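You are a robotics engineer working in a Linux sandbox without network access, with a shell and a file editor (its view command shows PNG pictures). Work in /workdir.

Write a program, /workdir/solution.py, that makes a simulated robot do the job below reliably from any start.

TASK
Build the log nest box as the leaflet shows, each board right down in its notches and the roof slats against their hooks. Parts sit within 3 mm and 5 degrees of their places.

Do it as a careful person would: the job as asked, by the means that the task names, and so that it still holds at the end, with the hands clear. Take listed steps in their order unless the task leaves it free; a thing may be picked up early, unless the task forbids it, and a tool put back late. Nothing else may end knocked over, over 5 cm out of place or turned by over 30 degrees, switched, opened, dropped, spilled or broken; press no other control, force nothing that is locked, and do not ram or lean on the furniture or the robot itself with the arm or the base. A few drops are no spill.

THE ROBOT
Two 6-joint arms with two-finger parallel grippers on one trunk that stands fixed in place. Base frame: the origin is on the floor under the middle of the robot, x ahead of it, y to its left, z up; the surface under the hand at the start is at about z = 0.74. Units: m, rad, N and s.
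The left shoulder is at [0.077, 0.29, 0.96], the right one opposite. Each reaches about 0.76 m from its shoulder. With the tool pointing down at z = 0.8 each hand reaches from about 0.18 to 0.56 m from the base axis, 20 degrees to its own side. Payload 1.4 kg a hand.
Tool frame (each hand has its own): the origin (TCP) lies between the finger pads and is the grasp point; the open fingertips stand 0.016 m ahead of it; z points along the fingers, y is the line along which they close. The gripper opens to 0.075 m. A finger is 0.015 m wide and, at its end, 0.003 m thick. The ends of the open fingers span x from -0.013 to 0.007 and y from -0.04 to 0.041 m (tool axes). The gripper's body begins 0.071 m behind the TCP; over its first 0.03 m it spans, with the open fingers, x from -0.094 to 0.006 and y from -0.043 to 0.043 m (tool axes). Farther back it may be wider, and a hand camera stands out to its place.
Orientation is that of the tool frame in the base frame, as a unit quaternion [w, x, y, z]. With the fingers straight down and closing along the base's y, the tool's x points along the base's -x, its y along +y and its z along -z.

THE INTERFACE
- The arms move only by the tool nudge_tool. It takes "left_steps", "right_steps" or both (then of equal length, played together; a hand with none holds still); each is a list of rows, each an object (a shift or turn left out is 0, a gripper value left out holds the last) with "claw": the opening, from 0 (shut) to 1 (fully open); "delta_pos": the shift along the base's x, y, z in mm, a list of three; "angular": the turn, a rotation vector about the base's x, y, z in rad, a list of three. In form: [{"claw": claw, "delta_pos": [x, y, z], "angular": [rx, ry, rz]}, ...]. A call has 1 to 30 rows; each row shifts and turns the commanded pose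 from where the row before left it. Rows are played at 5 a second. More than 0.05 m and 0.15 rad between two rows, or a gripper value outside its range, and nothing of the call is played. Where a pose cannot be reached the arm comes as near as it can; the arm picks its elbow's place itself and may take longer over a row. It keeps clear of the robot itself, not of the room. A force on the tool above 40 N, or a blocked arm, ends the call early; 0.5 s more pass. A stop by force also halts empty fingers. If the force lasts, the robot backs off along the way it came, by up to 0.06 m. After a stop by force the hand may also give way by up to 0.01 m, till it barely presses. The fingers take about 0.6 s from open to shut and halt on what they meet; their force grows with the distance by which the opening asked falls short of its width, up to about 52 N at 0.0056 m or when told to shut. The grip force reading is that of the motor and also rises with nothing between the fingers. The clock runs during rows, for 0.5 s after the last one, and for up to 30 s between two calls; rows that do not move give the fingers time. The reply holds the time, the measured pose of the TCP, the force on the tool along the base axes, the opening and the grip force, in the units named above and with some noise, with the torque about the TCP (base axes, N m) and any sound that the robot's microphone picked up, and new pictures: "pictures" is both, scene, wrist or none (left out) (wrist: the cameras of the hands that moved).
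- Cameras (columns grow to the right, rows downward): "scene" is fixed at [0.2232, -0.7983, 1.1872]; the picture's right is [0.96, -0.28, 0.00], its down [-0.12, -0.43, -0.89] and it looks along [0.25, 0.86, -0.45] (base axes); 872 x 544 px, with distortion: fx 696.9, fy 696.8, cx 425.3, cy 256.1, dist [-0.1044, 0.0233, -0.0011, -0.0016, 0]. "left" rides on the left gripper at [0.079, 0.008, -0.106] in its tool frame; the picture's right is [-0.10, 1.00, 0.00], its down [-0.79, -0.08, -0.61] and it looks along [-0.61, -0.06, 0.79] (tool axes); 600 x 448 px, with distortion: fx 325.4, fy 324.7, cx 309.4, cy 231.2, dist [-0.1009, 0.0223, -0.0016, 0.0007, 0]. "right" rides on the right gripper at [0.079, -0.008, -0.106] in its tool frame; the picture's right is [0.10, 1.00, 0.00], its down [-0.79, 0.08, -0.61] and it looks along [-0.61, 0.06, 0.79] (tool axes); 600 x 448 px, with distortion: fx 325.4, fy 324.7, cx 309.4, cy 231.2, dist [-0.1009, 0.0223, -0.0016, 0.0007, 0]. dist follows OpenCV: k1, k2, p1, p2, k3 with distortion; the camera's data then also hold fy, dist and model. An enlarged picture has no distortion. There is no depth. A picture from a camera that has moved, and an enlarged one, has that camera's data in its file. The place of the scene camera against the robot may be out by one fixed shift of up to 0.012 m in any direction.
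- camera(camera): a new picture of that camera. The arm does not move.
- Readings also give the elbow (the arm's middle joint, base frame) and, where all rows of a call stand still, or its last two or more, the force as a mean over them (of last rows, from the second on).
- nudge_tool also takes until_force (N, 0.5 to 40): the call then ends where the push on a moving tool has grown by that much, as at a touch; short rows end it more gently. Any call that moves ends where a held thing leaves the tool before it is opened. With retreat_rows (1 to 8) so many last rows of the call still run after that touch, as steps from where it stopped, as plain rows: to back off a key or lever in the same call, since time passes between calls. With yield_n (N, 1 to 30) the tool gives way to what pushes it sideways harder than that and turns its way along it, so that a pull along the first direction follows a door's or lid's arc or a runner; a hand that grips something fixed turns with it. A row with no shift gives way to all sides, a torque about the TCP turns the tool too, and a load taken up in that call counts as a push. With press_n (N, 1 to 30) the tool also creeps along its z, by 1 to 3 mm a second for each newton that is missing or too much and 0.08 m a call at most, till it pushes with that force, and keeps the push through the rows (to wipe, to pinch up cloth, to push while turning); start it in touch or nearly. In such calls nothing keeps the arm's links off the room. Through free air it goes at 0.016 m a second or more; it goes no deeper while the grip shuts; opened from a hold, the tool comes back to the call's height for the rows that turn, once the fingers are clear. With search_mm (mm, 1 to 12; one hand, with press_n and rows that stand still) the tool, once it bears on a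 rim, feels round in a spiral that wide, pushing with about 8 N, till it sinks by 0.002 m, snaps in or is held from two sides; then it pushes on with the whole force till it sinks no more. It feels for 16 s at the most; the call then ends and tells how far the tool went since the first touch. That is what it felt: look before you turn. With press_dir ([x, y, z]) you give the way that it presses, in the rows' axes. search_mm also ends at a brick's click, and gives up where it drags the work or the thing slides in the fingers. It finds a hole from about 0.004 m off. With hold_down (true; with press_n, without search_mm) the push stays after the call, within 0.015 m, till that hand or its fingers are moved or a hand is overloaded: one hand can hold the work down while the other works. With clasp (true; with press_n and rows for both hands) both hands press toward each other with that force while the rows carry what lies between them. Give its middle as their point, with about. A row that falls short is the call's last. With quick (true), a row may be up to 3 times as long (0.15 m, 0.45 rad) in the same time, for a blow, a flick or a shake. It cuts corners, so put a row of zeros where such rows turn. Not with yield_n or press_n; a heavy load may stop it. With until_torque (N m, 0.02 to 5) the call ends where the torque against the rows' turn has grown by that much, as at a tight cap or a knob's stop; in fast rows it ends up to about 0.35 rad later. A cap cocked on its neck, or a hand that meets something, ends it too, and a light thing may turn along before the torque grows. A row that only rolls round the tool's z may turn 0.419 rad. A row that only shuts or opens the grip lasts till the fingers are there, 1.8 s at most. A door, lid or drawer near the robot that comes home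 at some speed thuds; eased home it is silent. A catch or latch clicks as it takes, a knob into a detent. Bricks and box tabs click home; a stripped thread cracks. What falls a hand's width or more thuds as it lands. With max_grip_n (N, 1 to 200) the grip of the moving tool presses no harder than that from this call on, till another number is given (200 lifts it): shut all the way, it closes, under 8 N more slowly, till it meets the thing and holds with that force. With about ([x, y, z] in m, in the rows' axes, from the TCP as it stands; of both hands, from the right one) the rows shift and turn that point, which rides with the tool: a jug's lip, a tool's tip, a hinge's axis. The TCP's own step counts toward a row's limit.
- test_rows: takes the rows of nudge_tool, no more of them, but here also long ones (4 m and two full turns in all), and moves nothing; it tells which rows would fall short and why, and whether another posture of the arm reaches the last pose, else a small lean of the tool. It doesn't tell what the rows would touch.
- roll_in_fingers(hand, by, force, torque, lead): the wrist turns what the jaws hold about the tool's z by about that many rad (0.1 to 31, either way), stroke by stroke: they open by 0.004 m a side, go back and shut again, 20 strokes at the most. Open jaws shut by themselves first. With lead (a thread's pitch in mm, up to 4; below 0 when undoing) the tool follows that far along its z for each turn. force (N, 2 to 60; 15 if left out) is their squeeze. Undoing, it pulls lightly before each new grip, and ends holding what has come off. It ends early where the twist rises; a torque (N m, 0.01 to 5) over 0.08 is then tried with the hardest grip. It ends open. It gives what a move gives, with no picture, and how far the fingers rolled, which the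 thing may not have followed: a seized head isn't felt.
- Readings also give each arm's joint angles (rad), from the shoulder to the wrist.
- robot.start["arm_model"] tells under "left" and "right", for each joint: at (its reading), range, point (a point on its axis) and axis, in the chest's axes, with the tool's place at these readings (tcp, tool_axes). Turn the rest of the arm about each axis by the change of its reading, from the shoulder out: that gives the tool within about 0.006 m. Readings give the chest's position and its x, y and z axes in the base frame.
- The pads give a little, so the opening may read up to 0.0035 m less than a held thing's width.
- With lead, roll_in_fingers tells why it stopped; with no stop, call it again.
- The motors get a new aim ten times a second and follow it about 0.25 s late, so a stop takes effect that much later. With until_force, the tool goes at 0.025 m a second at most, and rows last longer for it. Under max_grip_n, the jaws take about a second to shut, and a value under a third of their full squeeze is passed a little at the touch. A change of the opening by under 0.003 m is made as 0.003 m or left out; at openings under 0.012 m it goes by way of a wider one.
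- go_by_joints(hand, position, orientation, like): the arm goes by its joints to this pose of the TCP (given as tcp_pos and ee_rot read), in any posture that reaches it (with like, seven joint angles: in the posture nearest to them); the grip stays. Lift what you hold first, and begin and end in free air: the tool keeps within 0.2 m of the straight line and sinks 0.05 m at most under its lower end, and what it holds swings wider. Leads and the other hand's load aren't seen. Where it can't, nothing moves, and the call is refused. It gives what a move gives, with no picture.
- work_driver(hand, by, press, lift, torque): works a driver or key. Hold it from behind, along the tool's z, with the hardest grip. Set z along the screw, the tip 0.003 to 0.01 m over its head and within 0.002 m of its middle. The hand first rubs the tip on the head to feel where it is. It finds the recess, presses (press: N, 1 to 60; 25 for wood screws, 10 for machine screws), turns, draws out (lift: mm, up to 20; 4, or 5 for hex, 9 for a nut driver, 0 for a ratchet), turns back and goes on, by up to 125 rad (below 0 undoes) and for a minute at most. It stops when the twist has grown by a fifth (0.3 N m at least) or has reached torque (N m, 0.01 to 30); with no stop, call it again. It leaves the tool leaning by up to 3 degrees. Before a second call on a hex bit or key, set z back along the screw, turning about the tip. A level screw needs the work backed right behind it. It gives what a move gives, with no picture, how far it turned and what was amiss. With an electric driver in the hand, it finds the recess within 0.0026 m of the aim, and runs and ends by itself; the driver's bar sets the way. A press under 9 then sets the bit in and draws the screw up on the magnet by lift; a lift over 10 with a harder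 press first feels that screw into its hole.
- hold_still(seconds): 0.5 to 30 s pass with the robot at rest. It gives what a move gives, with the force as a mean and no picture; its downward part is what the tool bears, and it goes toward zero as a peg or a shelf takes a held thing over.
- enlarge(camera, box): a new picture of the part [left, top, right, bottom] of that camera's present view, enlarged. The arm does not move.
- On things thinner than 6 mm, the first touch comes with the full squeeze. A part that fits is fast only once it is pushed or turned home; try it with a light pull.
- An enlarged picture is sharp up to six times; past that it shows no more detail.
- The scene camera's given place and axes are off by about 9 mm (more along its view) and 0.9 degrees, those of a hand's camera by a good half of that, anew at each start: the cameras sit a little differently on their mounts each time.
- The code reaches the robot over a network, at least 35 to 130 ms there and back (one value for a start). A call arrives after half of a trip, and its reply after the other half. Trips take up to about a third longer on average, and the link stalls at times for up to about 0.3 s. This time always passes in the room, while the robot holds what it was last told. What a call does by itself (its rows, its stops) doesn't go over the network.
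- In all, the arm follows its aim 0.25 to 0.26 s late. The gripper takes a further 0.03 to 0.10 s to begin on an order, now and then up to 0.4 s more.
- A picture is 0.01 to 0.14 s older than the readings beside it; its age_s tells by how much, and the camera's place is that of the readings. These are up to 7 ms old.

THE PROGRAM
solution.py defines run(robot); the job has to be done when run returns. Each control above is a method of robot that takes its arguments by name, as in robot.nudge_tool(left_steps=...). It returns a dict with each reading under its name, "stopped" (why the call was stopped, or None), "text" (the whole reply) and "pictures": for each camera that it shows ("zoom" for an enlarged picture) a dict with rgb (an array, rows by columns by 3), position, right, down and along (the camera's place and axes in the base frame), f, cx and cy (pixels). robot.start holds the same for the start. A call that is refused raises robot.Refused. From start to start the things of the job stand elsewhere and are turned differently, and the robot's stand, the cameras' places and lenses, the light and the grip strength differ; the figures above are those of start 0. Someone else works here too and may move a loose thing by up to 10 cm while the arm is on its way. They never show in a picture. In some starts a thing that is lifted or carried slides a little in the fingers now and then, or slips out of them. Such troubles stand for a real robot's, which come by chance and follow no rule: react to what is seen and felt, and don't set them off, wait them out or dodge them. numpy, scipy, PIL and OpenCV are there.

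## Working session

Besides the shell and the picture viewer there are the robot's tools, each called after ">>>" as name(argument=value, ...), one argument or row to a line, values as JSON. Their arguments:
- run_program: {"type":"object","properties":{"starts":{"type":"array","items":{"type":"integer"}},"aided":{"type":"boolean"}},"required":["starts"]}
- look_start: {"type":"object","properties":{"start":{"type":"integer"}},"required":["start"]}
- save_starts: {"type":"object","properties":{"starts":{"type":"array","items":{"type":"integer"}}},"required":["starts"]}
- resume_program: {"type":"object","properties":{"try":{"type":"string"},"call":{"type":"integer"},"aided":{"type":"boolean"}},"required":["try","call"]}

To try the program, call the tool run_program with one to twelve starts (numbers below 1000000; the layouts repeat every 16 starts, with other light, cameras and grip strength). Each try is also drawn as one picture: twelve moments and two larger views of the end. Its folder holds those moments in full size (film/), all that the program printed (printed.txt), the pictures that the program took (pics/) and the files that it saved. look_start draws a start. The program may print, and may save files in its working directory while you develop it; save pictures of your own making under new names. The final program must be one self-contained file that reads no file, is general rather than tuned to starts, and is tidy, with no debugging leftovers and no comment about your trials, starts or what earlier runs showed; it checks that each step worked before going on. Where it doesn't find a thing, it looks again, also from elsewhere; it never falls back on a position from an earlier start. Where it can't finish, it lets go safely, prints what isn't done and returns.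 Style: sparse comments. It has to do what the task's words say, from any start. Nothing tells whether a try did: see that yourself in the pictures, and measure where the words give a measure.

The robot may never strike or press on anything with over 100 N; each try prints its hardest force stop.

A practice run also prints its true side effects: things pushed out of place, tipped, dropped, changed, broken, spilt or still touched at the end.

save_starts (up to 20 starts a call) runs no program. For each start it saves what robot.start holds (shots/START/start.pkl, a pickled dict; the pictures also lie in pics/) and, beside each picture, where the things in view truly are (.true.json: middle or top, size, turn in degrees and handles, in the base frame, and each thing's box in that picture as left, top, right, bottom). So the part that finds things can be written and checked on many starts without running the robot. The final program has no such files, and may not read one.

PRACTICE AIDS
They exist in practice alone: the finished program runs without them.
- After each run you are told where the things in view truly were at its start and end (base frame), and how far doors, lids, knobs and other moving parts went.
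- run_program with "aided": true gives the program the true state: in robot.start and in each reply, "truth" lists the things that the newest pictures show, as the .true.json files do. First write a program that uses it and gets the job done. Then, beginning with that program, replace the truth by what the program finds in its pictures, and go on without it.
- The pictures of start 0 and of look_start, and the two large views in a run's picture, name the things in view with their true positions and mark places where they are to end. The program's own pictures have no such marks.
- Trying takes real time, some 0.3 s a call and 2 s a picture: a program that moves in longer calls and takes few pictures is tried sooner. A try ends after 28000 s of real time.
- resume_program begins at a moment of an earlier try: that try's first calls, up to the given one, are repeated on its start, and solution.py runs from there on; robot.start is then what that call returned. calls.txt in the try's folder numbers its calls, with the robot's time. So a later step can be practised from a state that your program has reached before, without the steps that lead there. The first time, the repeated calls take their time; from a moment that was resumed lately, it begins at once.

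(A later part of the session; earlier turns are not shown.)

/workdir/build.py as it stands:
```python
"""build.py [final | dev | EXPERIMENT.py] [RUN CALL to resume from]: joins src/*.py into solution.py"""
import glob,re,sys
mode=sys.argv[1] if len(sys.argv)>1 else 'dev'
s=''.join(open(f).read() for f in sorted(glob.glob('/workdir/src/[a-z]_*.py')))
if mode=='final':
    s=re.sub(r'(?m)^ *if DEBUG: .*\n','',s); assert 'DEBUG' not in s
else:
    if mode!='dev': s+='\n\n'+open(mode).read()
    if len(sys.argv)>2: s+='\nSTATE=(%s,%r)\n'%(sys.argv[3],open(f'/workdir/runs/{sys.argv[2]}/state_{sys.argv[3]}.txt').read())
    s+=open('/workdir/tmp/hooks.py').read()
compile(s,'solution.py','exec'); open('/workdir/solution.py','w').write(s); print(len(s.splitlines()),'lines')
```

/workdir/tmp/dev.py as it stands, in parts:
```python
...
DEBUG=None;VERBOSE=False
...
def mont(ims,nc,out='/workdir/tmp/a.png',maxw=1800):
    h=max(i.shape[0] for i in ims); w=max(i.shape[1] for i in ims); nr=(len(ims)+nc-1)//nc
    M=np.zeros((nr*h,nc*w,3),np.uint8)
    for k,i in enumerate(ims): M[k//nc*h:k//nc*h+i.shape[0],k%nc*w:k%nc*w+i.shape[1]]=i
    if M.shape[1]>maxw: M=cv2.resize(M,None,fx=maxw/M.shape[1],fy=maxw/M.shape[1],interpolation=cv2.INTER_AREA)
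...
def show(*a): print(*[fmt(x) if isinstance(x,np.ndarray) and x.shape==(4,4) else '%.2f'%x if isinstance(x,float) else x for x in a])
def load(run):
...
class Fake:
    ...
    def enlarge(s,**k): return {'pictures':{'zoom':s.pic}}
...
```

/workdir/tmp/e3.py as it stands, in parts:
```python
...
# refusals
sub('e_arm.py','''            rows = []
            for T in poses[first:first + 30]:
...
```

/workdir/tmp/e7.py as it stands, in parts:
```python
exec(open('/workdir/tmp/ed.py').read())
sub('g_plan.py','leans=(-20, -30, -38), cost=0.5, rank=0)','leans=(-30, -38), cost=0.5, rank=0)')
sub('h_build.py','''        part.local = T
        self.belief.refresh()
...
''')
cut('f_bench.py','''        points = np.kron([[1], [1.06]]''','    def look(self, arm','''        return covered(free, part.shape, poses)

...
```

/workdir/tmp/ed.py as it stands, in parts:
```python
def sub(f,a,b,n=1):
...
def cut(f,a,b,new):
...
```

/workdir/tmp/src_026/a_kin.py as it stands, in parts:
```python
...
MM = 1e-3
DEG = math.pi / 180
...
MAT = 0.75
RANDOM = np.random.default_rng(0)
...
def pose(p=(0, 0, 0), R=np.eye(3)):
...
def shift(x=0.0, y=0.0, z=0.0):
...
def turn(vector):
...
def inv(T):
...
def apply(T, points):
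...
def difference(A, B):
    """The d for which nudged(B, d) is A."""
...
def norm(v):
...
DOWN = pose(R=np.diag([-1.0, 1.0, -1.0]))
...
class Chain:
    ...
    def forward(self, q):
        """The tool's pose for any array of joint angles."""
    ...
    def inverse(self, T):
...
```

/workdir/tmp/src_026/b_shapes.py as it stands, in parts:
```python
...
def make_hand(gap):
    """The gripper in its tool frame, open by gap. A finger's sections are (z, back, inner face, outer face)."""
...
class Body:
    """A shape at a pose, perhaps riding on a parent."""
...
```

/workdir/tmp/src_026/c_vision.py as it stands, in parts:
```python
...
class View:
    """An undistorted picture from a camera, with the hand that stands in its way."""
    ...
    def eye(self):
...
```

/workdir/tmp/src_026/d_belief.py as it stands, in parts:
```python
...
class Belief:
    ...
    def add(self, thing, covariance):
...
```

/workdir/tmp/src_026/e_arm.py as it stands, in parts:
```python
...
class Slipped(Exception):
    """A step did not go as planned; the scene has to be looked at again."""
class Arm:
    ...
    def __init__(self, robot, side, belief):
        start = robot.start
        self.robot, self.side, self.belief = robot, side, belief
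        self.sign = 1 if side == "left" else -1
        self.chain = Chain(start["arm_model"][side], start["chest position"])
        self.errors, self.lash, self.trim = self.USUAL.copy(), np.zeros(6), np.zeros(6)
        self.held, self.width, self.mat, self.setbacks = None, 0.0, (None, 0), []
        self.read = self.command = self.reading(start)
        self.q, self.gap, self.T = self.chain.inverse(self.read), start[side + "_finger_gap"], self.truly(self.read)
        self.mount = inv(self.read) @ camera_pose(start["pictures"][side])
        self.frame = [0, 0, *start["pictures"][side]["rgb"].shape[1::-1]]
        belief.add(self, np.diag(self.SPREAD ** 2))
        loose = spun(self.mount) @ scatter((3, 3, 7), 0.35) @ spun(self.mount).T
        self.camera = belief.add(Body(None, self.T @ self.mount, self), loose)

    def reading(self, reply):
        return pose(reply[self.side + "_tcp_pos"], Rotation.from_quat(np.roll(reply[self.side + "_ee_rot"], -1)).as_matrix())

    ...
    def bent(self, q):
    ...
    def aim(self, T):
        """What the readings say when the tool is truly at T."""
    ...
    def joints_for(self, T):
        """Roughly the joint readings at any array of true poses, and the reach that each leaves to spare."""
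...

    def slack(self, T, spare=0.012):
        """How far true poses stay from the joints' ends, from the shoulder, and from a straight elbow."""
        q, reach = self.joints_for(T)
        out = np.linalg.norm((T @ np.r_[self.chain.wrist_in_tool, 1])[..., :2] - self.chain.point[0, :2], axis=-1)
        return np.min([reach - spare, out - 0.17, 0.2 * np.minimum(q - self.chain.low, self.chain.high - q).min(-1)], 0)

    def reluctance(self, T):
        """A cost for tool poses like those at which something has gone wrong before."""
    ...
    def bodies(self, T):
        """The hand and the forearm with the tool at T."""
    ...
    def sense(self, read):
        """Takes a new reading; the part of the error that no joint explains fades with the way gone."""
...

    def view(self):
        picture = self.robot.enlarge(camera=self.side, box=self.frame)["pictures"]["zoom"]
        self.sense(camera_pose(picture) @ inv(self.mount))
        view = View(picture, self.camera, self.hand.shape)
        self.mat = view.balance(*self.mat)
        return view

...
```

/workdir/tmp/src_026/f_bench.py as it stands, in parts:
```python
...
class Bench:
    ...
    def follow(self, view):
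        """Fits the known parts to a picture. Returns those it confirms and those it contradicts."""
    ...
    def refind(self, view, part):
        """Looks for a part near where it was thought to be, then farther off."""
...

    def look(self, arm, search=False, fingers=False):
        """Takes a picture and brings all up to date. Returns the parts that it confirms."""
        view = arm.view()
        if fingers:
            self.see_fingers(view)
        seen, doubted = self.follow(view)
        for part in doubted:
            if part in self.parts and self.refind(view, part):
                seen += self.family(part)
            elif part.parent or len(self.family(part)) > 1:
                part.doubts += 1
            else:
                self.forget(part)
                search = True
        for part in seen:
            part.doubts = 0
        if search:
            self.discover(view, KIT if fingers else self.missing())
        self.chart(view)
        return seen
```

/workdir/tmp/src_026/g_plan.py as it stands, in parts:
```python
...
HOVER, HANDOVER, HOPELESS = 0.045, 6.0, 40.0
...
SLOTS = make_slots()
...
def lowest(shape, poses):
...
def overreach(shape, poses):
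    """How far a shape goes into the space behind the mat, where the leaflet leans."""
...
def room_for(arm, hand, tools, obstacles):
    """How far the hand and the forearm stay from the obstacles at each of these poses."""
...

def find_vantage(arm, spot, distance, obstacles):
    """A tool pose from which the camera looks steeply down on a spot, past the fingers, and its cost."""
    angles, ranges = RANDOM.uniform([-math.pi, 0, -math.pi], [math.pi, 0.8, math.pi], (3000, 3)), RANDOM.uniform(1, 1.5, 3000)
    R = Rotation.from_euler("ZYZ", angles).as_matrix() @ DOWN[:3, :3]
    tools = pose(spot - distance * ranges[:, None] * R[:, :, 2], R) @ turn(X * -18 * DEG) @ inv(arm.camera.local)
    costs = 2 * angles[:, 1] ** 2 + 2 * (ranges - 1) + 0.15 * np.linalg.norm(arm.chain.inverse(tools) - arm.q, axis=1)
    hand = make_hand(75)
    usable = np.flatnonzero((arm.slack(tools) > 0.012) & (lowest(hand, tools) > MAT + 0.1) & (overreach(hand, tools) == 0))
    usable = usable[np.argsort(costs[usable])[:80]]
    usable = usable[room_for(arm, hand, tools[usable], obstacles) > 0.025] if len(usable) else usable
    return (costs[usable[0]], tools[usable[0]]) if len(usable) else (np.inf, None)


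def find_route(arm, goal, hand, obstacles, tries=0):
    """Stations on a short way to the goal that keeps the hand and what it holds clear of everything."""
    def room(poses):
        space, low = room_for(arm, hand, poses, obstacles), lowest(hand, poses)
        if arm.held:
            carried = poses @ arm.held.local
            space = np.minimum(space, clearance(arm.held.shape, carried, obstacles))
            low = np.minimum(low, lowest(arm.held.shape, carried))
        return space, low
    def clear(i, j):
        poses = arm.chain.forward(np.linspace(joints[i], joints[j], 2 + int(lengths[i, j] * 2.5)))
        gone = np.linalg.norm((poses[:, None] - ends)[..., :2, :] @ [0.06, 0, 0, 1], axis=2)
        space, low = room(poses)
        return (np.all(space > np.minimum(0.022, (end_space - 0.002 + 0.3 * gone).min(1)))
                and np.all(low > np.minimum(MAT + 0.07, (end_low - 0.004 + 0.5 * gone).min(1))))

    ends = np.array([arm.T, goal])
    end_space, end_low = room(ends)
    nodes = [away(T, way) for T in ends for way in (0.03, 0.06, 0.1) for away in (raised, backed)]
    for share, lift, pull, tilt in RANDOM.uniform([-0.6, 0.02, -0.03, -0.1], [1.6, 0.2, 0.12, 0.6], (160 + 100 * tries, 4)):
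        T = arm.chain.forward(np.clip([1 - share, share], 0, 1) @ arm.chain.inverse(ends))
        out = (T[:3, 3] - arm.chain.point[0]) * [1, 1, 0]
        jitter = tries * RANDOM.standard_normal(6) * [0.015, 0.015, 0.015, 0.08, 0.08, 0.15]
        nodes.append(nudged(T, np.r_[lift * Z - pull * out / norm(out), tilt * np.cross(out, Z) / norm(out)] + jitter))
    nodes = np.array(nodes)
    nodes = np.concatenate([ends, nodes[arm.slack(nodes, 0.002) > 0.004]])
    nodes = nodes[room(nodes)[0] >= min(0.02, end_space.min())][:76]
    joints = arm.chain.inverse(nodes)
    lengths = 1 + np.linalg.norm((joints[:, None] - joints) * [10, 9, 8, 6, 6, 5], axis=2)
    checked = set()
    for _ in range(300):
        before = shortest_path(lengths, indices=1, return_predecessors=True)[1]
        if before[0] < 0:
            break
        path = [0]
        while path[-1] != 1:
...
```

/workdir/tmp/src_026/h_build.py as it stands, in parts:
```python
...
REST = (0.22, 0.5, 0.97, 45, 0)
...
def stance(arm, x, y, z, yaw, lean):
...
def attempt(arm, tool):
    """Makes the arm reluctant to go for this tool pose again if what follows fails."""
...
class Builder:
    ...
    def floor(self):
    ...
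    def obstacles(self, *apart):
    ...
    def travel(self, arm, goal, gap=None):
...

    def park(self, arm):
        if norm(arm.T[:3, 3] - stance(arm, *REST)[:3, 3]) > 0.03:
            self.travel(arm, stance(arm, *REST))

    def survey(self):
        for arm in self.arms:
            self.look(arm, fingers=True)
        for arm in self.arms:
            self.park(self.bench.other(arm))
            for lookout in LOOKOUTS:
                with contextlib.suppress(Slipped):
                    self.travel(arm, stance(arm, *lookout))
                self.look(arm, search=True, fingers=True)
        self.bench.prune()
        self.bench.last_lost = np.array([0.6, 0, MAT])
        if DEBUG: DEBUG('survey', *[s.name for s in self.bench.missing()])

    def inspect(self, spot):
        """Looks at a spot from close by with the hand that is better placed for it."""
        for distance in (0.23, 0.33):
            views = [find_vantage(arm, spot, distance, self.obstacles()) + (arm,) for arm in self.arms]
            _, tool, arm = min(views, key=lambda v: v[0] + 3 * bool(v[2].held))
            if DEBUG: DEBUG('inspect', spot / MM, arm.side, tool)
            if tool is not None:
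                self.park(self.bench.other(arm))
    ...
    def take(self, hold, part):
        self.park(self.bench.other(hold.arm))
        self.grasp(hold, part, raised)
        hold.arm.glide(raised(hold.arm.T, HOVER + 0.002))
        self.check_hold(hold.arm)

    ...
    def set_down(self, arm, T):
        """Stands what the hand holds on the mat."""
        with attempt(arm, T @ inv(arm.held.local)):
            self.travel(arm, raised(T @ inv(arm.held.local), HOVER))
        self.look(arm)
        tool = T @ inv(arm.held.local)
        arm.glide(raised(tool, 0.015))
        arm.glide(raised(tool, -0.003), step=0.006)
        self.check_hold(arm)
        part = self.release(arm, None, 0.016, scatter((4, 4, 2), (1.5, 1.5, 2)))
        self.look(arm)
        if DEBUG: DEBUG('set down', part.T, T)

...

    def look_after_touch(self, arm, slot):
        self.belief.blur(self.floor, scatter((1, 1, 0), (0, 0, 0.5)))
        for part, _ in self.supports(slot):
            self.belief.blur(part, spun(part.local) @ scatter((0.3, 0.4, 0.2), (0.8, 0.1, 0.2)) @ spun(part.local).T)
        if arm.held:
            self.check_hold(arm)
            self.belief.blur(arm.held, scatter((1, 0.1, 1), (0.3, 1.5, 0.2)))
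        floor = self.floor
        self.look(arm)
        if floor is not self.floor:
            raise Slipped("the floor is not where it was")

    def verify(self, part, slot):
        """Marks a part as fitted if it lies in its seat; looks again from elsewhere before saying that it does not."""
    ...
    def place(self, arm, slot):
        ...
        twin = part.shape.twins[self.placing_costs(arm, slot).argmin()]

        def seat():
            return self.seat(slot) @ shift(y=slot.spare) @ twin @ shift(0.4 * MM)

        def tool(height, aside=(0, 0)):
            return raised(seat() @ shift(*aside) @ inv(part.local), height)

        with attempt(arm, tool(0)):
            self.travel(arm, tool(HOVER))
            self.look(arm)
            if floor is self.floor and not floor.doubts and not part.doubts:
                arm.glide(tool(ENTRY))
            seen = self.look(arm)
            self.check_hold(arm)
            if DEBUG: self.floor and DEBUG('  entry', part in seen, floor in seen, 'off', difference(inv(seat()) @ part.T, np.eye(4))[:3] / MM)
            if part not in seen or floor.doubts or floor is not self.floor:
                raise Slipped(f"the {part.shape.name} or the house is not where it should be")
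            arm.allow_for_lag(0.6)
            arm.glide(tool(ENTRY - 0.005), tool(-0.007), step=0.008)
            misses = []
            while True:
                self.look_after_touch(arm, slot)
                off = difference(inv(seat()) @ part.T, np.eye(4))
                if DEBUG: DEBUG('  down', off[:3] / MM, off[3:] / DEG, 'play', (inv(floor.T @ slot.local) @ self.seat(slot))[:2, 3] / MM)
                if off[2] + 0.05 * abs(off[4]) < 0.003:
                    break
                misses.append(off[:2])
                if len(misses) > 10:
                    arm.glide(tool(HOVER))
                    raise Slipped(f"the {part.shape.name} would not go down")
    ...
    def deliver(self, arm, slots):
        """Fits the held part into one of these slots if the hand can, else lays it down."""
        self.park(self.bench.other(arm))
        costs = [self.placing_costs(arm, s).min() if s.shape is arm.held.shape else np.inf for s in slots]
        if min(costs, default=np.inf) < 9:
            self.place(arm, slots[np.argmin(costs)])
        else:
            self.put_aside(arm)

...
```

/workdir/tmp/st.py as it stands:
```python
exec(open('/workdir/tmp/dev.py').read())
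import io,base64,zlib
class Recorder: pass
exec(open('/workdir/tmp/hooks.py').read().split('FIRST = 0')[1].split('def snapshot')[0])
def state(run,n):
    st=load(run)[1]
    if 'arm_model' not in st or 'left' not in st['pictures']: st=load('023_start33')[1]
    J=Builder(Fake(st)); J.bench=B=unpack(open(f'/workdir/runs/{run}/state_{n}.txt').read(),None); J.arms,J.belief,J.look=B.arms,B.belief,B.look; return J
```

```bash
cd /workdir && export OMP_NUM_THREADS=1 && python - <<'E'
exec(open('/workdir/tmp/st.py').read())
J=state('026_start47',84)
spots=np.array([(x+dx,y+dy,z) for x,y in ((.37,.05),(.5,.05),(.44,.22),(.37,-.12),(.5,-.12),(.44,-.22)) for dx,dy in ((.08,0),(-.08,0),(0,.08),(0,-.08)) for z in (.77,.87,.99)])
out=[]
for x,y,z,yaw,lean in itertools.product((.24,.27,.3,.33),(.47,.5,.53),(.93,.95,.97,.99),(-45,-50,-55,-60,-65,-70),(-15,-20,-25,-30,-35)):
    s=[];v=[]
    for arm in J.arms:
        T=stance(arm,x,y,z,yaw,lean); s.append(arm.slack(T[None])[0]); c=apply(inv(T@arm.camera.local),spots*[1,arm.sign,1]); px=c[:,:2]/c[:,2:]*325+[305,228]
        v.append(np.mean((px[:,0]>10)&(px[:,0]<590)&(px[:,1]>10)&(px[:,1]<215)))
    out.append((min(s)*1000,min(v),x,y,z,yaw,lean))
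out=np.array(out)
for lo in (20,30,40):
    o=out[out[:,0]>lo]; print(o[np.argsort(-o[:,1])[:6]])
E
```

```text
[[ 30.86   0.28   0.33   0.47   0.99 -45.   -35.  ]
 [ 22.29   0.25   0.3    0.47   0.99 -45.   -35.  ]
 [ 46.69   0.22   0.33   0.47   0.97 -45.   -35.  ]
 [ 38.13   0.21   0.3    0.47   0.97 -45.   -35.  ]
 [ 33.35   0.21   0.33   0.47   0.97 -50.   -35.  ]
 [ 20.27   0.19   0.33   0.47   0.97 -55.   -35.  ]]
[[ 30.86   0.28   0.33   0.47   0.99 -45.   -35.  ]
 [ 46.69   0.22   0.33   0.47   0.97 -45.   -35.  ]
 [ 33.35   0.21   0.33   0.47   0.97 -50.   -35.  ]
 [ 38.13   0.21   0.3    0.47   0.97 -45.   -35.  ]
 [ 33.83   0.19   0.33   0.5    0.97 -45.   -35.  ]
 [ 31.91   0.18   0.33   0.47   0.99 -45.   -30.  ]]
[[ 46.69   0.22   0.33   0.47   0.97 -45.   -35.  ]
 [ 62.41   0.15   0.33   0.47   0.95 -45.   -35.  ]
 [ 53.96   0.14   0.3    0.47   0.95 -45.   -35.  ]
 [ 49.03   0.14   0.33   0.47   0.95 -50.   -35.  ]
 [ 42.35   0.12   0.3    0.5    0.95 -45.   -35.  ]
 [ 43.31   0.12   0.27   0.47   0.95 -45.   -35.  ]]
```

```bash
cd /workdir && export OMP_NUM_THREADS=1 && python - <<'E'
exec(open('/workdir/tmp/st.py').read())
J=state('026_start47',84)
spots=np.array([(x+dx,y+dy,z) for x,y in ((.37,.05),(.5,.05),(.44,.22),(.37,-.12),(.5,-.12),(.44,-.22)) for dx,dy in ((.08,0),(-.08,0),(0,.08),(0,-.08)) for z in (.78,.87,.98)])
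arm=J.arms[0]; rng=np.random.default_rng(0)
q=rng.uniform([-1.3,-.3,1,0.2,0.2,-1.8],[-.4,.6,2.2,1.35,1.3,1.8],(400000,6))
T=arm.chain.forward(q); T[:,0,3]+=.015
ok=(T[:,0,3]>.2)&(T[:,0,3]<.36)&(T[:,1,3]>.48)&(T[:,1,3]<.56)&(T[:,2,3]>1.0)&(T[:,2,3]<1.16)
q,T=q[ok],T[ok]; C=T@arm.camera.local
c=np.einsum('nsa,nab->nsb',spots[None]-C[:,None,:3,3],C[:,:3,:3]); px=c[...,:2]/c[...,2:]*325+[305,228]
v=((px[...,0]>10)&(px[...,0]<590)&(px[...,1]>10)&(px[...,1]<225)&(c[...,2]>0)).mean(1)
print(len(q))
for k in np.argsort(-v)[:12]: print('%.2f'%v[k],q[k],T[k,:3,3],C[k,:3,3],T[k,:3,2],T[k,:3,0],apply(T[k],arm.chain.wrist_in_tool))
print(J.arms[1].chain.low,J.arms[1].chain.high)
E
```

```text
11742
0.67 [-1.13  0.19  1.88  1.33  0.55  1.78] [0.35 0.49 1.03] [0.32 0.55 1.15] [ 0.72 -0.49 -0.5 ] [0.64 0.16 0.75] [0.2  0.57 1.08]
0.67 [-0.99 -0.01  1.72  1.35  0.68 -1.67] [0.32 0.49 1.04] [0.22 0.57 1.04] [ 0.68 -0.39 -0.62] [-0.43  0.48 -0.76] [0.23 0.53 1.18]
0.67 [-1.12 -0.13  1.82  1.34  0.57 -1.6 ] [0.29 0.48 1.05] [0.18 0.55 1.04] [ 0.78 -0.32 -0.53] [-0.43  0.34 -0.83] [0.18 0.52 1.18]
0.65 [-0.94  0.02  1.69  1.28  0.58 -1.75] [0.35 0.49 1.05] [0.26 0.58 1.05] [ 0.73 -0.42 -0.54] [-0.26  0.56 -0.79] [0.24 0.53 1.18]
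0.65 [-1.19  0.16  2.03  1.28  0.59  1.79] [0.32 0.49 1.  ] [0.3  0.55 1.12] [ 0.7  -0.48 -0.53] [0.68 0.23 0.7 ] [0.18 0.55 1.06]
0.64 [-1.14  0.43  1.95  1.29  0.25  1.44] [0.36 0.5  1.01] [0.3  0.57 1.1 ] [ 0.83 -0.51 -0.22] [0.38 0.23 0.9 ] [0.2  0.58 1.  ]
0.61 [-1.1  -0.09  1.83  1.31  0.63 -1.45] [0.29 0.48 1.04] [0.17 0.54 1.03] [ 0.75 -0.32 -0.59] [-0.54  0.23 -0.81] [0.19 0.53 1.17]
0.60 [-1.28  0.21  2.11  1.31  0.33  1.71] [0.31 0.5  1.02] [0.26 0.57 1.11] [ 0.86 -0.42 -0.29] [0.47 0.45 0.76] [0.15 0.55 1.03]
0.60 [-0.98  0.11  1.73  1.24  0.63 -1.58] [0.34 0.5  1.01] [0.23 0.58 1.  ] [ 0.69 -0.42 -0.59] [-0.46  0.37 -0.81] [0.24 0.55 1.14]
0.60 [-1.12  0.13  1.74  1.3   0.53 -1.65] [0.32 0.52 1.01] [0.2  0.59 1.  ] [ 0.77 -0.39 -0.5 ] [-0.42  0.27 -0.86] [0.21 0.57 1.13]
0.58 [-1.11  0.19  2.03  1.09  0.31  1.77] [0.36 0.49 1.03] [0.3  0.55 1.14] [ 0.83 -0.47 -0.3 ] [0.42 0.19 0.89] [0.2  0.56 1.05]
0.58 [-0.97 -0.02  1.75  1.3   0.78 -1.42] [0.31 0.48 1.03] [0.19 0.55 1.04] [ 0.63 -0.34 -0.7 ] [-0.61  0.33 -0.72] [0.23 0.53 1.17]
[-2.58 -1.54  0.03 -1.54  0.03 -2.06] [3.02 2.06 3.05 1.54 3.11 2.06]
```

```bash
cd /workdir && export OMP_NUM_THREADS=1 && python - <<'E'
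exec(open('/workdir/tmp/dev.py').read())
import os
S=[pickle.load(open(f'shots/{k}/start.pkl','rb')) for k in range(16)]+[load(r)[1] for r in sorted(os.listdir('runs')) if r[:3] in('023','026')]
o=[]
for s in S:
    p=s['pictures']['scene']; d=np.array(p['position'])-[.44,0,.87]; o.append((round(math.atan2(d[1],d[0])/DEG),round(math.asin(d[2]/norm(d))/DEG),round(norm(d),2),round(p['f'])))
print(sorted(o))
mont([cv2.resize(s['pictures']['scene']['rgb'][...,::-1],None,fx=.4,fy=.4,interpolation=cv2.INTER_AREA) for s in S[:16]],4)
E
```

```text
[(-166, 73, 1.3, 705), (-139, 37, 2.23, 705), (-135, 33, 1.66, 705), (-135, 35, 2.16, 705), (-133, 33, 2.23, 705), (-133, 51, 0.94, 539), (-128, 34, 2.2, 705), (-126, 49, 1.69, 705), (-126, 49, 1.69, 705), (-123, 31, 0.98, 579), (-122, 35, 1.66, 705), (-116, 50, 0.9, 527), (-110, 38, 0.93, 537), (-109, 33, 1.01, 559), (-106, 32, 0.93, 561), (-106, 37, 0.93, 637), (-105, 21, 0.89, 697), (-105, 31, 0.92, 626), (-103, 34, 1.25, 705), (-98, 37, 1.22, 705), (-98, 56, 0.98, 558), (-96, 38, 0.92, 620), (107, 39, 0.92, 514), (110, 32, 0.92, 574), (110, 39, 0.89, 583), (120, 34, 0.89, 589), (122, 57, 0.96, 654), (123, 53, 1.23, 705), (124, 53, 1.66, 705), (124, 56, 0.93, 504), (126, 40, 2.2, 705), (135, 39, 2.26, 705), (138, 44, 1.75, 705)]
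```

View /workdir/tmp/a.png

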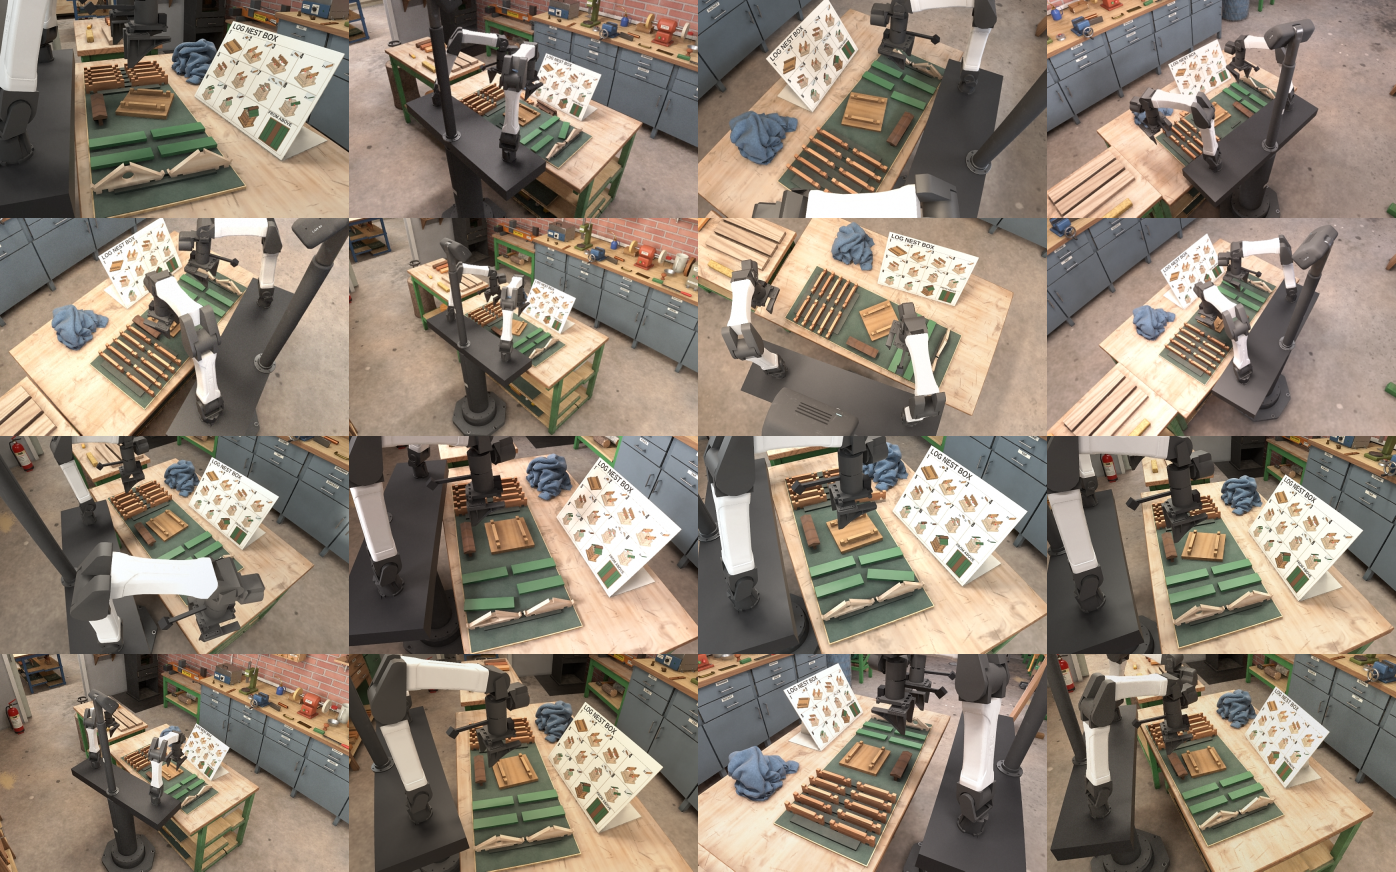

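```bash
cd /workdir && export OMP_NUM_THREADS=1 && cat > tmp/e8.py <<'E'
exec(open('/workdir/tmp/ed.py').read())
sub('e_arm.py','''        self.frame = [0, 0, *start["pictures"][side]["rgb"].shape[1::-1]]
''','')
sub('e_arm.py','''        self.camera = belief.add(Body(None, self.T @ self.mount, self), loose)
''','''        self.camera = belief.add(Body(None, self.T @ self.mount, self), loose)
        first = View(start["pictures"][side], self.camera)
        self.lens = first.f, first.centre, first.size
''')
sub('e_arm.py','''    def slack(self''','''    def poses_for(self, q):
        return pose(self.errors[self.BASE][:3]) @ self.chain.forward(q + self.bent(self.q) - self.q)

    def slack(self''')
sub('e_arm.py','''    def view(self):
        picture = self.robot.enlarge(camera=self.side, box=self.frame)["pictures"]["zoom"]
''','''    def view(self, spot=None):
        """A new picture of all that the camera sees, or of what is around a spot."""
        f, centre, size = self.lens
        box = np.array([[0, 0], size])
        if spot is not None:
            ray = apply(inv(self.camera.T), spot)
            half = min(0.125 * f / ray[2], size[1] / 2)
            box = np.clip(centre + f * ray[:2] / ray[2], half, size - half) + [[-half], [half]]
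        picture = self.robot.enlarge(camera=self.side, box=box.astype(int).ravel().tolist())["pictures"]["zoom"]
''')
cut('g_plan.py','def find_vantage','def find_route','''def viewpoints(arm, spot, distances, tilts, count):
    """Random tool poses from which the camera looks at a spot past the fingers."""
    R = Rotation.from_euler("ZYZ", RANDOM.uniform(*zip((-math.pi, math.pi), tilts, (-math.pi, math.pi)), (count, 3))).as_matrix()
    eyes = spot + RANDOM.uniform(*distances, (count, 1)) * R[:, :, 2]
    return pose(eyes, R) @ DOWN @ turn(X * -18 * DEG) @ inv(arm.camera.local)


def best_viewpoint(arm, tools, costs, obstacles):
    hand, costs = make_hand(75), costs + 0.15 * np.linalg.norm(arm.joints_for(tools)[0] - arm.q, axis=1)
    free = (arm.slack(tools) > 0.012) & (lowest(hand, tools) > MAT + 0.1) & (overreach(hand, tools) == 0)
    usable = np.flatnonzero(free & np.isfinite(costs))
    usable = usable[np.argsort(costs[usable])[:80]]
    usable = usable[room_for(arm, hand, tools[usable], obstacles) > 0.025] if len(usable) else usable
    return (costs[usable[0]], tools[usable[0]]) if len(usable) else (np.inf, None)


def find_vantage(arm, spot, distance, obstacles):
    """The cost of looking steeply down on a spot, and the tool's pose for it."""
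    tools = viewpoints(arm, spot, (distance, 1.5 * distance), (0, 0.8), 3000)
    back = (tools @ arm.camera.local)[:, :3, 3] - spot
    ranges = np.linalg.norm(back, axis=1)
    return best_viewpoint(arm, tools, 2 * np.arccos(back[:, 2] / ranges) ** 2 + 2 * ranges / distance, obstacles)


def find_outlook(arm, points, obstacles):
    """A tool pose, well off to the arm's own side, from which the camera sees all these points at a low angle."""
    spot = points.mean(0)
    tools = np.concatenate([[arm.T], viewpoints(arm, spot, (0.36, 0.52), (1.0, 1.3), 12000)])
    cameras = tools @ arm.camera.local
    rays, back = (points - cameras[:, None, :3, 3]) @ cameras[:, :3, :3], cameras[:, :3, 3] - spot
    framed = np.all(np.abs(rays[..., :2] + [0, 0.35] * rays[..., 2:]) < [0.85, 0.32] * rays[..., 2:], (1, 2))
    aside = arm.sign * (tools[:, 1, 3] - spot[1])
    costs = 25 * (back[:, 2] / np.linalg.norm(back, axis=1) - 0.4) ** 2 + 15 * np.maximum(0.34 - aside, 0)
    costs[0] -= 2
    return best_viewpoint(arm, tools, np.where(framed & (aside > 0.17), costs, np.inf), obstacles)[1]


''')
sub('g_plan.py','poses = arm.chain.forward(np.linspace(joints[i]','poses = arm.poses_for(np.linspace(joints[i]')
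sub('g_plan.py','T = arm.chain.forward(np.clip([1 - share, share], 0, 1) @ arm.chain.inverse(ends))','T = arm.poses_for(np.clip([1 - share, share], 0, 1) @ arm.joints_for(ends)[0])')
sub('g_plan.py','joints = arm.chain.inverse(nodes)','joints = arm.joints_for(nodes)[0]')
sub('f_bench.py','''    def look(self, arm, search''','''    def watch(self, arm, part):
        """Takes an enlarged picture of one part from afar. Returns whether it shows where the part is."""
        view = arm.view(part.T[:3, 3] - 0.01 * Z)
        seen, doubted = self.follow(view)
        return part in seen or part in doubted and self.refind(view, part)

    def look(self, arm, search''')
sub('h_build.py','''    def park(self, arm):
        if norm(arm.T[:3, 3] - stance(arm, *REST)[:3, 3]) > 0.03:
            self.travel(arm, stance(arm, *REST))
''','''    def park(self, arm):
        if norm(arm.T[:3, 3] - stance(arm, *REST)[:3, 3]) > 0.03:
            self.travel(arm, stance(arm, *REST))

    def make_way(self, arm, *places):
        """Parks the other arm unless it is well to its own side of these places."""
        other = self.bench.other(arm)
        if any(other.sign * (other.T[1, 3] - T[1, 3]) < 0.22 for T in places):
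            self.park(other)

    def watch(self, arm, part):
        """Looks at a part that one hand works on with the other hand's camera, which shows what the first cannot: depth."""
        other, points = self.bench.other(arm), apply(part.T, part.shape.corners)
        tool = find_outlook(other, points, self.obstacles() + arm.bodies(arm.T))
        if tool is None:
            return False
        if norm(tool - other.T) > 0:
            if DEBUG: DEBUG('  outlook', tool)
            self.travel(other, tool, 0.075)
        before = part.T
        seen = self.bench.watch(other, part)
        if DEBUG: DEBUG('  watch', seen, difference(inv(before) @ part.T, np.eye(4)) / np.repeat([MM, DEG], 3))
        return seen
''')
sub('h_build.py','''        self.park(self.bench.other(hold.arm))
''','''        self.make_way(hold.arm, part.T)
''')
sub('h_build.py','''        self.park(self.bench.other(arm))
        costs = [self.placing''','''        costs = [self.placing''')
sub('h_build.py','''        with attempt(arm, T @ inv(arm.held.local)):
''','''        self.make_way(arm, T)
        with attempt(arm, T @ inv(arm.held.local)):
''')
sub('h_build.py','def look_after_touch(self, arm, slot):','def look_after_touch(self, arm, part, slot):')
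sub('h_build.py','self.look_after_touch(arm, slot)','self.look_after_touch(arm, part, slot)',0)
sub('h_build.py','''            raise Slipped("the floor is not where it was")
''','''            raise Slipped("the floor is not where it was")
        self.watch(arm, part)
''')
sub('h_build.py','''        with attempt(arm, tool(0)):
            self.travel(arm, tool(HOVER))
            self.look(arm)
''','''        self.make_way(arm, tool(0))
        with attempt(arm, tool(0)):
            self.travel(arm, tool(HOVER))
            self.look(arm)
            self.watch(arm, part)
''')
E
python tmp/e8.py && cat >> tmp/st.py <<'E'
_state=state
def state(run,n):
    J=_state(run,n)
    for a in J.arms:
        if not hasattr(a,'lens'): a.lens=(325.,np.array([305,228.]),np.array([600,448]))
    return J
E
cat > tmp/t55.py <<'E'
exec(open('/workdir/tmp/st.py').read())
for run,n in (('026_start47',84),('026_start40',20),('026_start43',20),('026_start35',20)):
    J=state(run,n)
    if n==84: print(len(find_route(J.arms[0],stance(J.arms[0],*REST),make_hand(34),J.obstacles())))
    for arm in J.arms:
        arm.sense(arm.aim(stance(arm,*REST)))
        for s in SLOTS:
          for h in (HOVER,0):
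            t=time.time(); pts=apply(shift(z=h)@J.floor.T@s.local,s.shape.corners); T=find_outlook(arm,pts,J.obstacles())
            if T is None: print(run,arm.side,s.stage,None); continue
            if norm(T-arm.T)>0:
                b=(T@arm.camera.local)[:3,3]-pts.mean(0); show(run[-2:],arm.side,s.stage,h,T[:3,3],'az %.0f el %.0f d %.2f'%(math.atan2(b[1],b[0])/DEG,math.asin(b[2]/norm(b))/DEG,norm(b)),arm.joints_for(T)[0],time.time()-t); arm.sense(arm.aim(T))
E
python tmp/t55.py
```

```text
1
47 left 0 0.04 [0.34 0.3  0.96] az 109 el 24 d 0.51 [-0.72  0.42  2.37  1.26  0.24  1.27] 0.08
47 left 5 0.04 [0.38 0.31 1.03] az 115 el 25 d 0.46 [-0.63  0.28  2.14  1.46  0.16  1.15] 0.07
47 right 0 0.04 [ 0.34 -0.35  1.03] az -110 el 25 d 0.52 [-0.55 -0.18  1.93  1.37  0.71 -2.  ] 0.06
47 right 4 0.04 [ 0.35 -0.24  1.1 ] az -105 el 25 d 0.51 [-0.12 -0.32  1.8   1.26  0.79 -1.57] 0.05
47 right 5 0 [ 0.43 -0.31  1.06] az -103 el 22 d 0.52 [-0.35  0.16  1.48  1.45  0.67 -1.81] 0.06
47 right 8 0.04 [ 0.38 -0.26  1.14] az -102 el 26 d 0.46 [-0.23 -0.25  1.67  1.33  0.69 -1.99] 0.05
40 left 0 0.04 [0.32 0.45 0.97] az 121 el 25 d 0.38 [-0.82  0.17  1.74  1.47  0.82 -1.9 ] 0.04
40 left 4 0.04 [0.36 0.37 1.03] az 114 el 21 d 0.38 [-0.59 -0.06  1.79  1.42  0.68 -1.94] 0.04
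40 left 5 0.04 [0.37 0.42 1.06] az 120 el 24 d 0.38 [-0.67 -0.01  1.63  1.44  0.71 -1.99] 0.06
40 left 5 0 [0.37 0.44 1.01] az 121 el 21 d 0.40 [-0.74  0.12  1.67  1.43  0.7  -1.94] 0.06
026_start40 left 5 None
40 left 6 0.04 [0.33 0.36 1.08] az 121 el 24 d 0.41 [-0.61 -0.31  1.81  1.43  0.72 -1.88] 0.04
026_start40 left 6 None
026_start40 left 6 None
026_start40 left 7 None
40 left 7 0 [0.35 0.38 1.04] az 118 el 21 d 0.37 [-0.6  -0.02  1.72  1.46  0.7  -1.76] 0.03
026_start40 left 7 None
026_start40 left 7 None
026_start40 left 8 None
026_start40 left 8 None
40 right 0 0.04 [ 0.39 -0.06  1.01] az -102 el 24 d 0.52 [ 0.3   0.39  1.5   1.01  0.63 -0.08] 0.06
40 right 4 0.04 [ 0.39 -0.16  1.07] az -110 el 26 d 0.52 [-0.06  0.37  1.52  1.46  0.39  0.19] 0.04
43 left 0 0.04 [0.39 0.21 0.97] az 108 el 25 d 0.51 [-0.23  0.66  1.75  1.45  0.32  0.13] 0.07
43 right 0 0.04 [ 0.37 -0.4   0.96] az -102 el 28 d 0.43 [-0.87  0.39  2.04  1.46  0.48  1.98] 0.06
43 right 4 0.04 [ 0.38 -0.33  1.01] az -109 el 22 d 0.45 [-0.67  0.2   2.25  1.2   0.17  1.97] 0.05
43 right 5 0 [ 0.37 -0.31  0.97] az -99 el 24 d 0.40 [-0.65  0.37  2.2   1.4   0.3   1.72] 0.07
43 right 5 0.04 [ 0.37 -0.36  1.02] az -119 el 23 d 0.43 [-0.79  0.22  2.23  1.3   0.16  1.67] 0.07
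43 right 6 0 [ 0.35 -0.36  0.97] az -109 el 22 d 0.38 [-0.87  0.35  2.27  1.46  0.31  1.7 ] 0.05
43 right 7 0.04 [ 0.35 -0.31  1.08] az -119 el 29 d 0.43 [-0.7  -0.09  2.25  1.33  0.2   1.7 ] 0.04
35 left 0 0.04 [0.32 0.3  0.96] az 98 el 23 d 0.49 [-0.73  0.28  2.41  1.36  0.4   1.68] 0.07
35 left 5 0.04 [0.33 0.29 1.03] az 109 el 23 d 0.44 [-0.66 -0.09  2.45  1.31  0.2   1.85] 0.06
35 left 6 0 [0.33 0.31 1.01] az 99 el 29 d 0.39 [-0.71  0.06  2.29  1.48  0.43  1.85] 0.05
35 left 6 0.04 [0.33 0.23 1.03] az 100 el 23 d 0.42 [-0.42 -0.13  2.48  1.1   0.17  1.99] 0.04
35 right 0 0.04 [ 0.31 -0.33  0.95] az -100 el 26 d 0.44 [-0.87  0.25  2.39  1.41  0.49  1.66] 0.06
35 right 6 0.04 [ 0.33 -0.27  1.01] az -98 el 22 d 0.36 [-0.57 -0.02  2.39  1.38  0.28  1.97] 0.04
```

```bash
cd /workdir && export OMP_NUM_THREADS=1 && cat > tmp/e9.py <<'E'
exec(open('/workdir/tmp/ed.py').read())
sub('g_plan.py','(0.36, 0.52), (1.0, 1.3), 12000','(0.3, 0.54), (0.85, 1.3), 20000')
sub('g_plan.py','''15 * np.maximum(0.34 - aside, 0)
''','''15 * np.maximum(0.34 - aside, 0)
    costs += 25 * np.maximum(0.06 - arm.slack(tools), 0)
''')
sub('g_plan.py','aside > 0.17','aside > 0.12')
sub('g_plan.py','''    hand, costs = make_hand(75), costs + 0.15 *''','''    hand, costs = make_hand(75), costs + arm.reluctance(tools) + 0.15 *''')
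sub('h_build.py','''        if tool is None:
            return False
        if norm(tool - other.T) > 0:
            if DEBUG: DEBUG('  outlook', tool)
            self.travel(other, tool, 0.075)
''','''        if tool is None:
            return False
        if norm(tool - other.T) > 0:
            if DEBUG: DEBUG('  outlook', tool)
            try:
                self.travel(other, tool, 0.075)
            except Slipped:
                other.setbacks.append(tool)
                return False
''')
E
python tmp/e9.py && python tmp/t55.py | grep -c None; python build.py dev
```

```text
1
2023 lines
```

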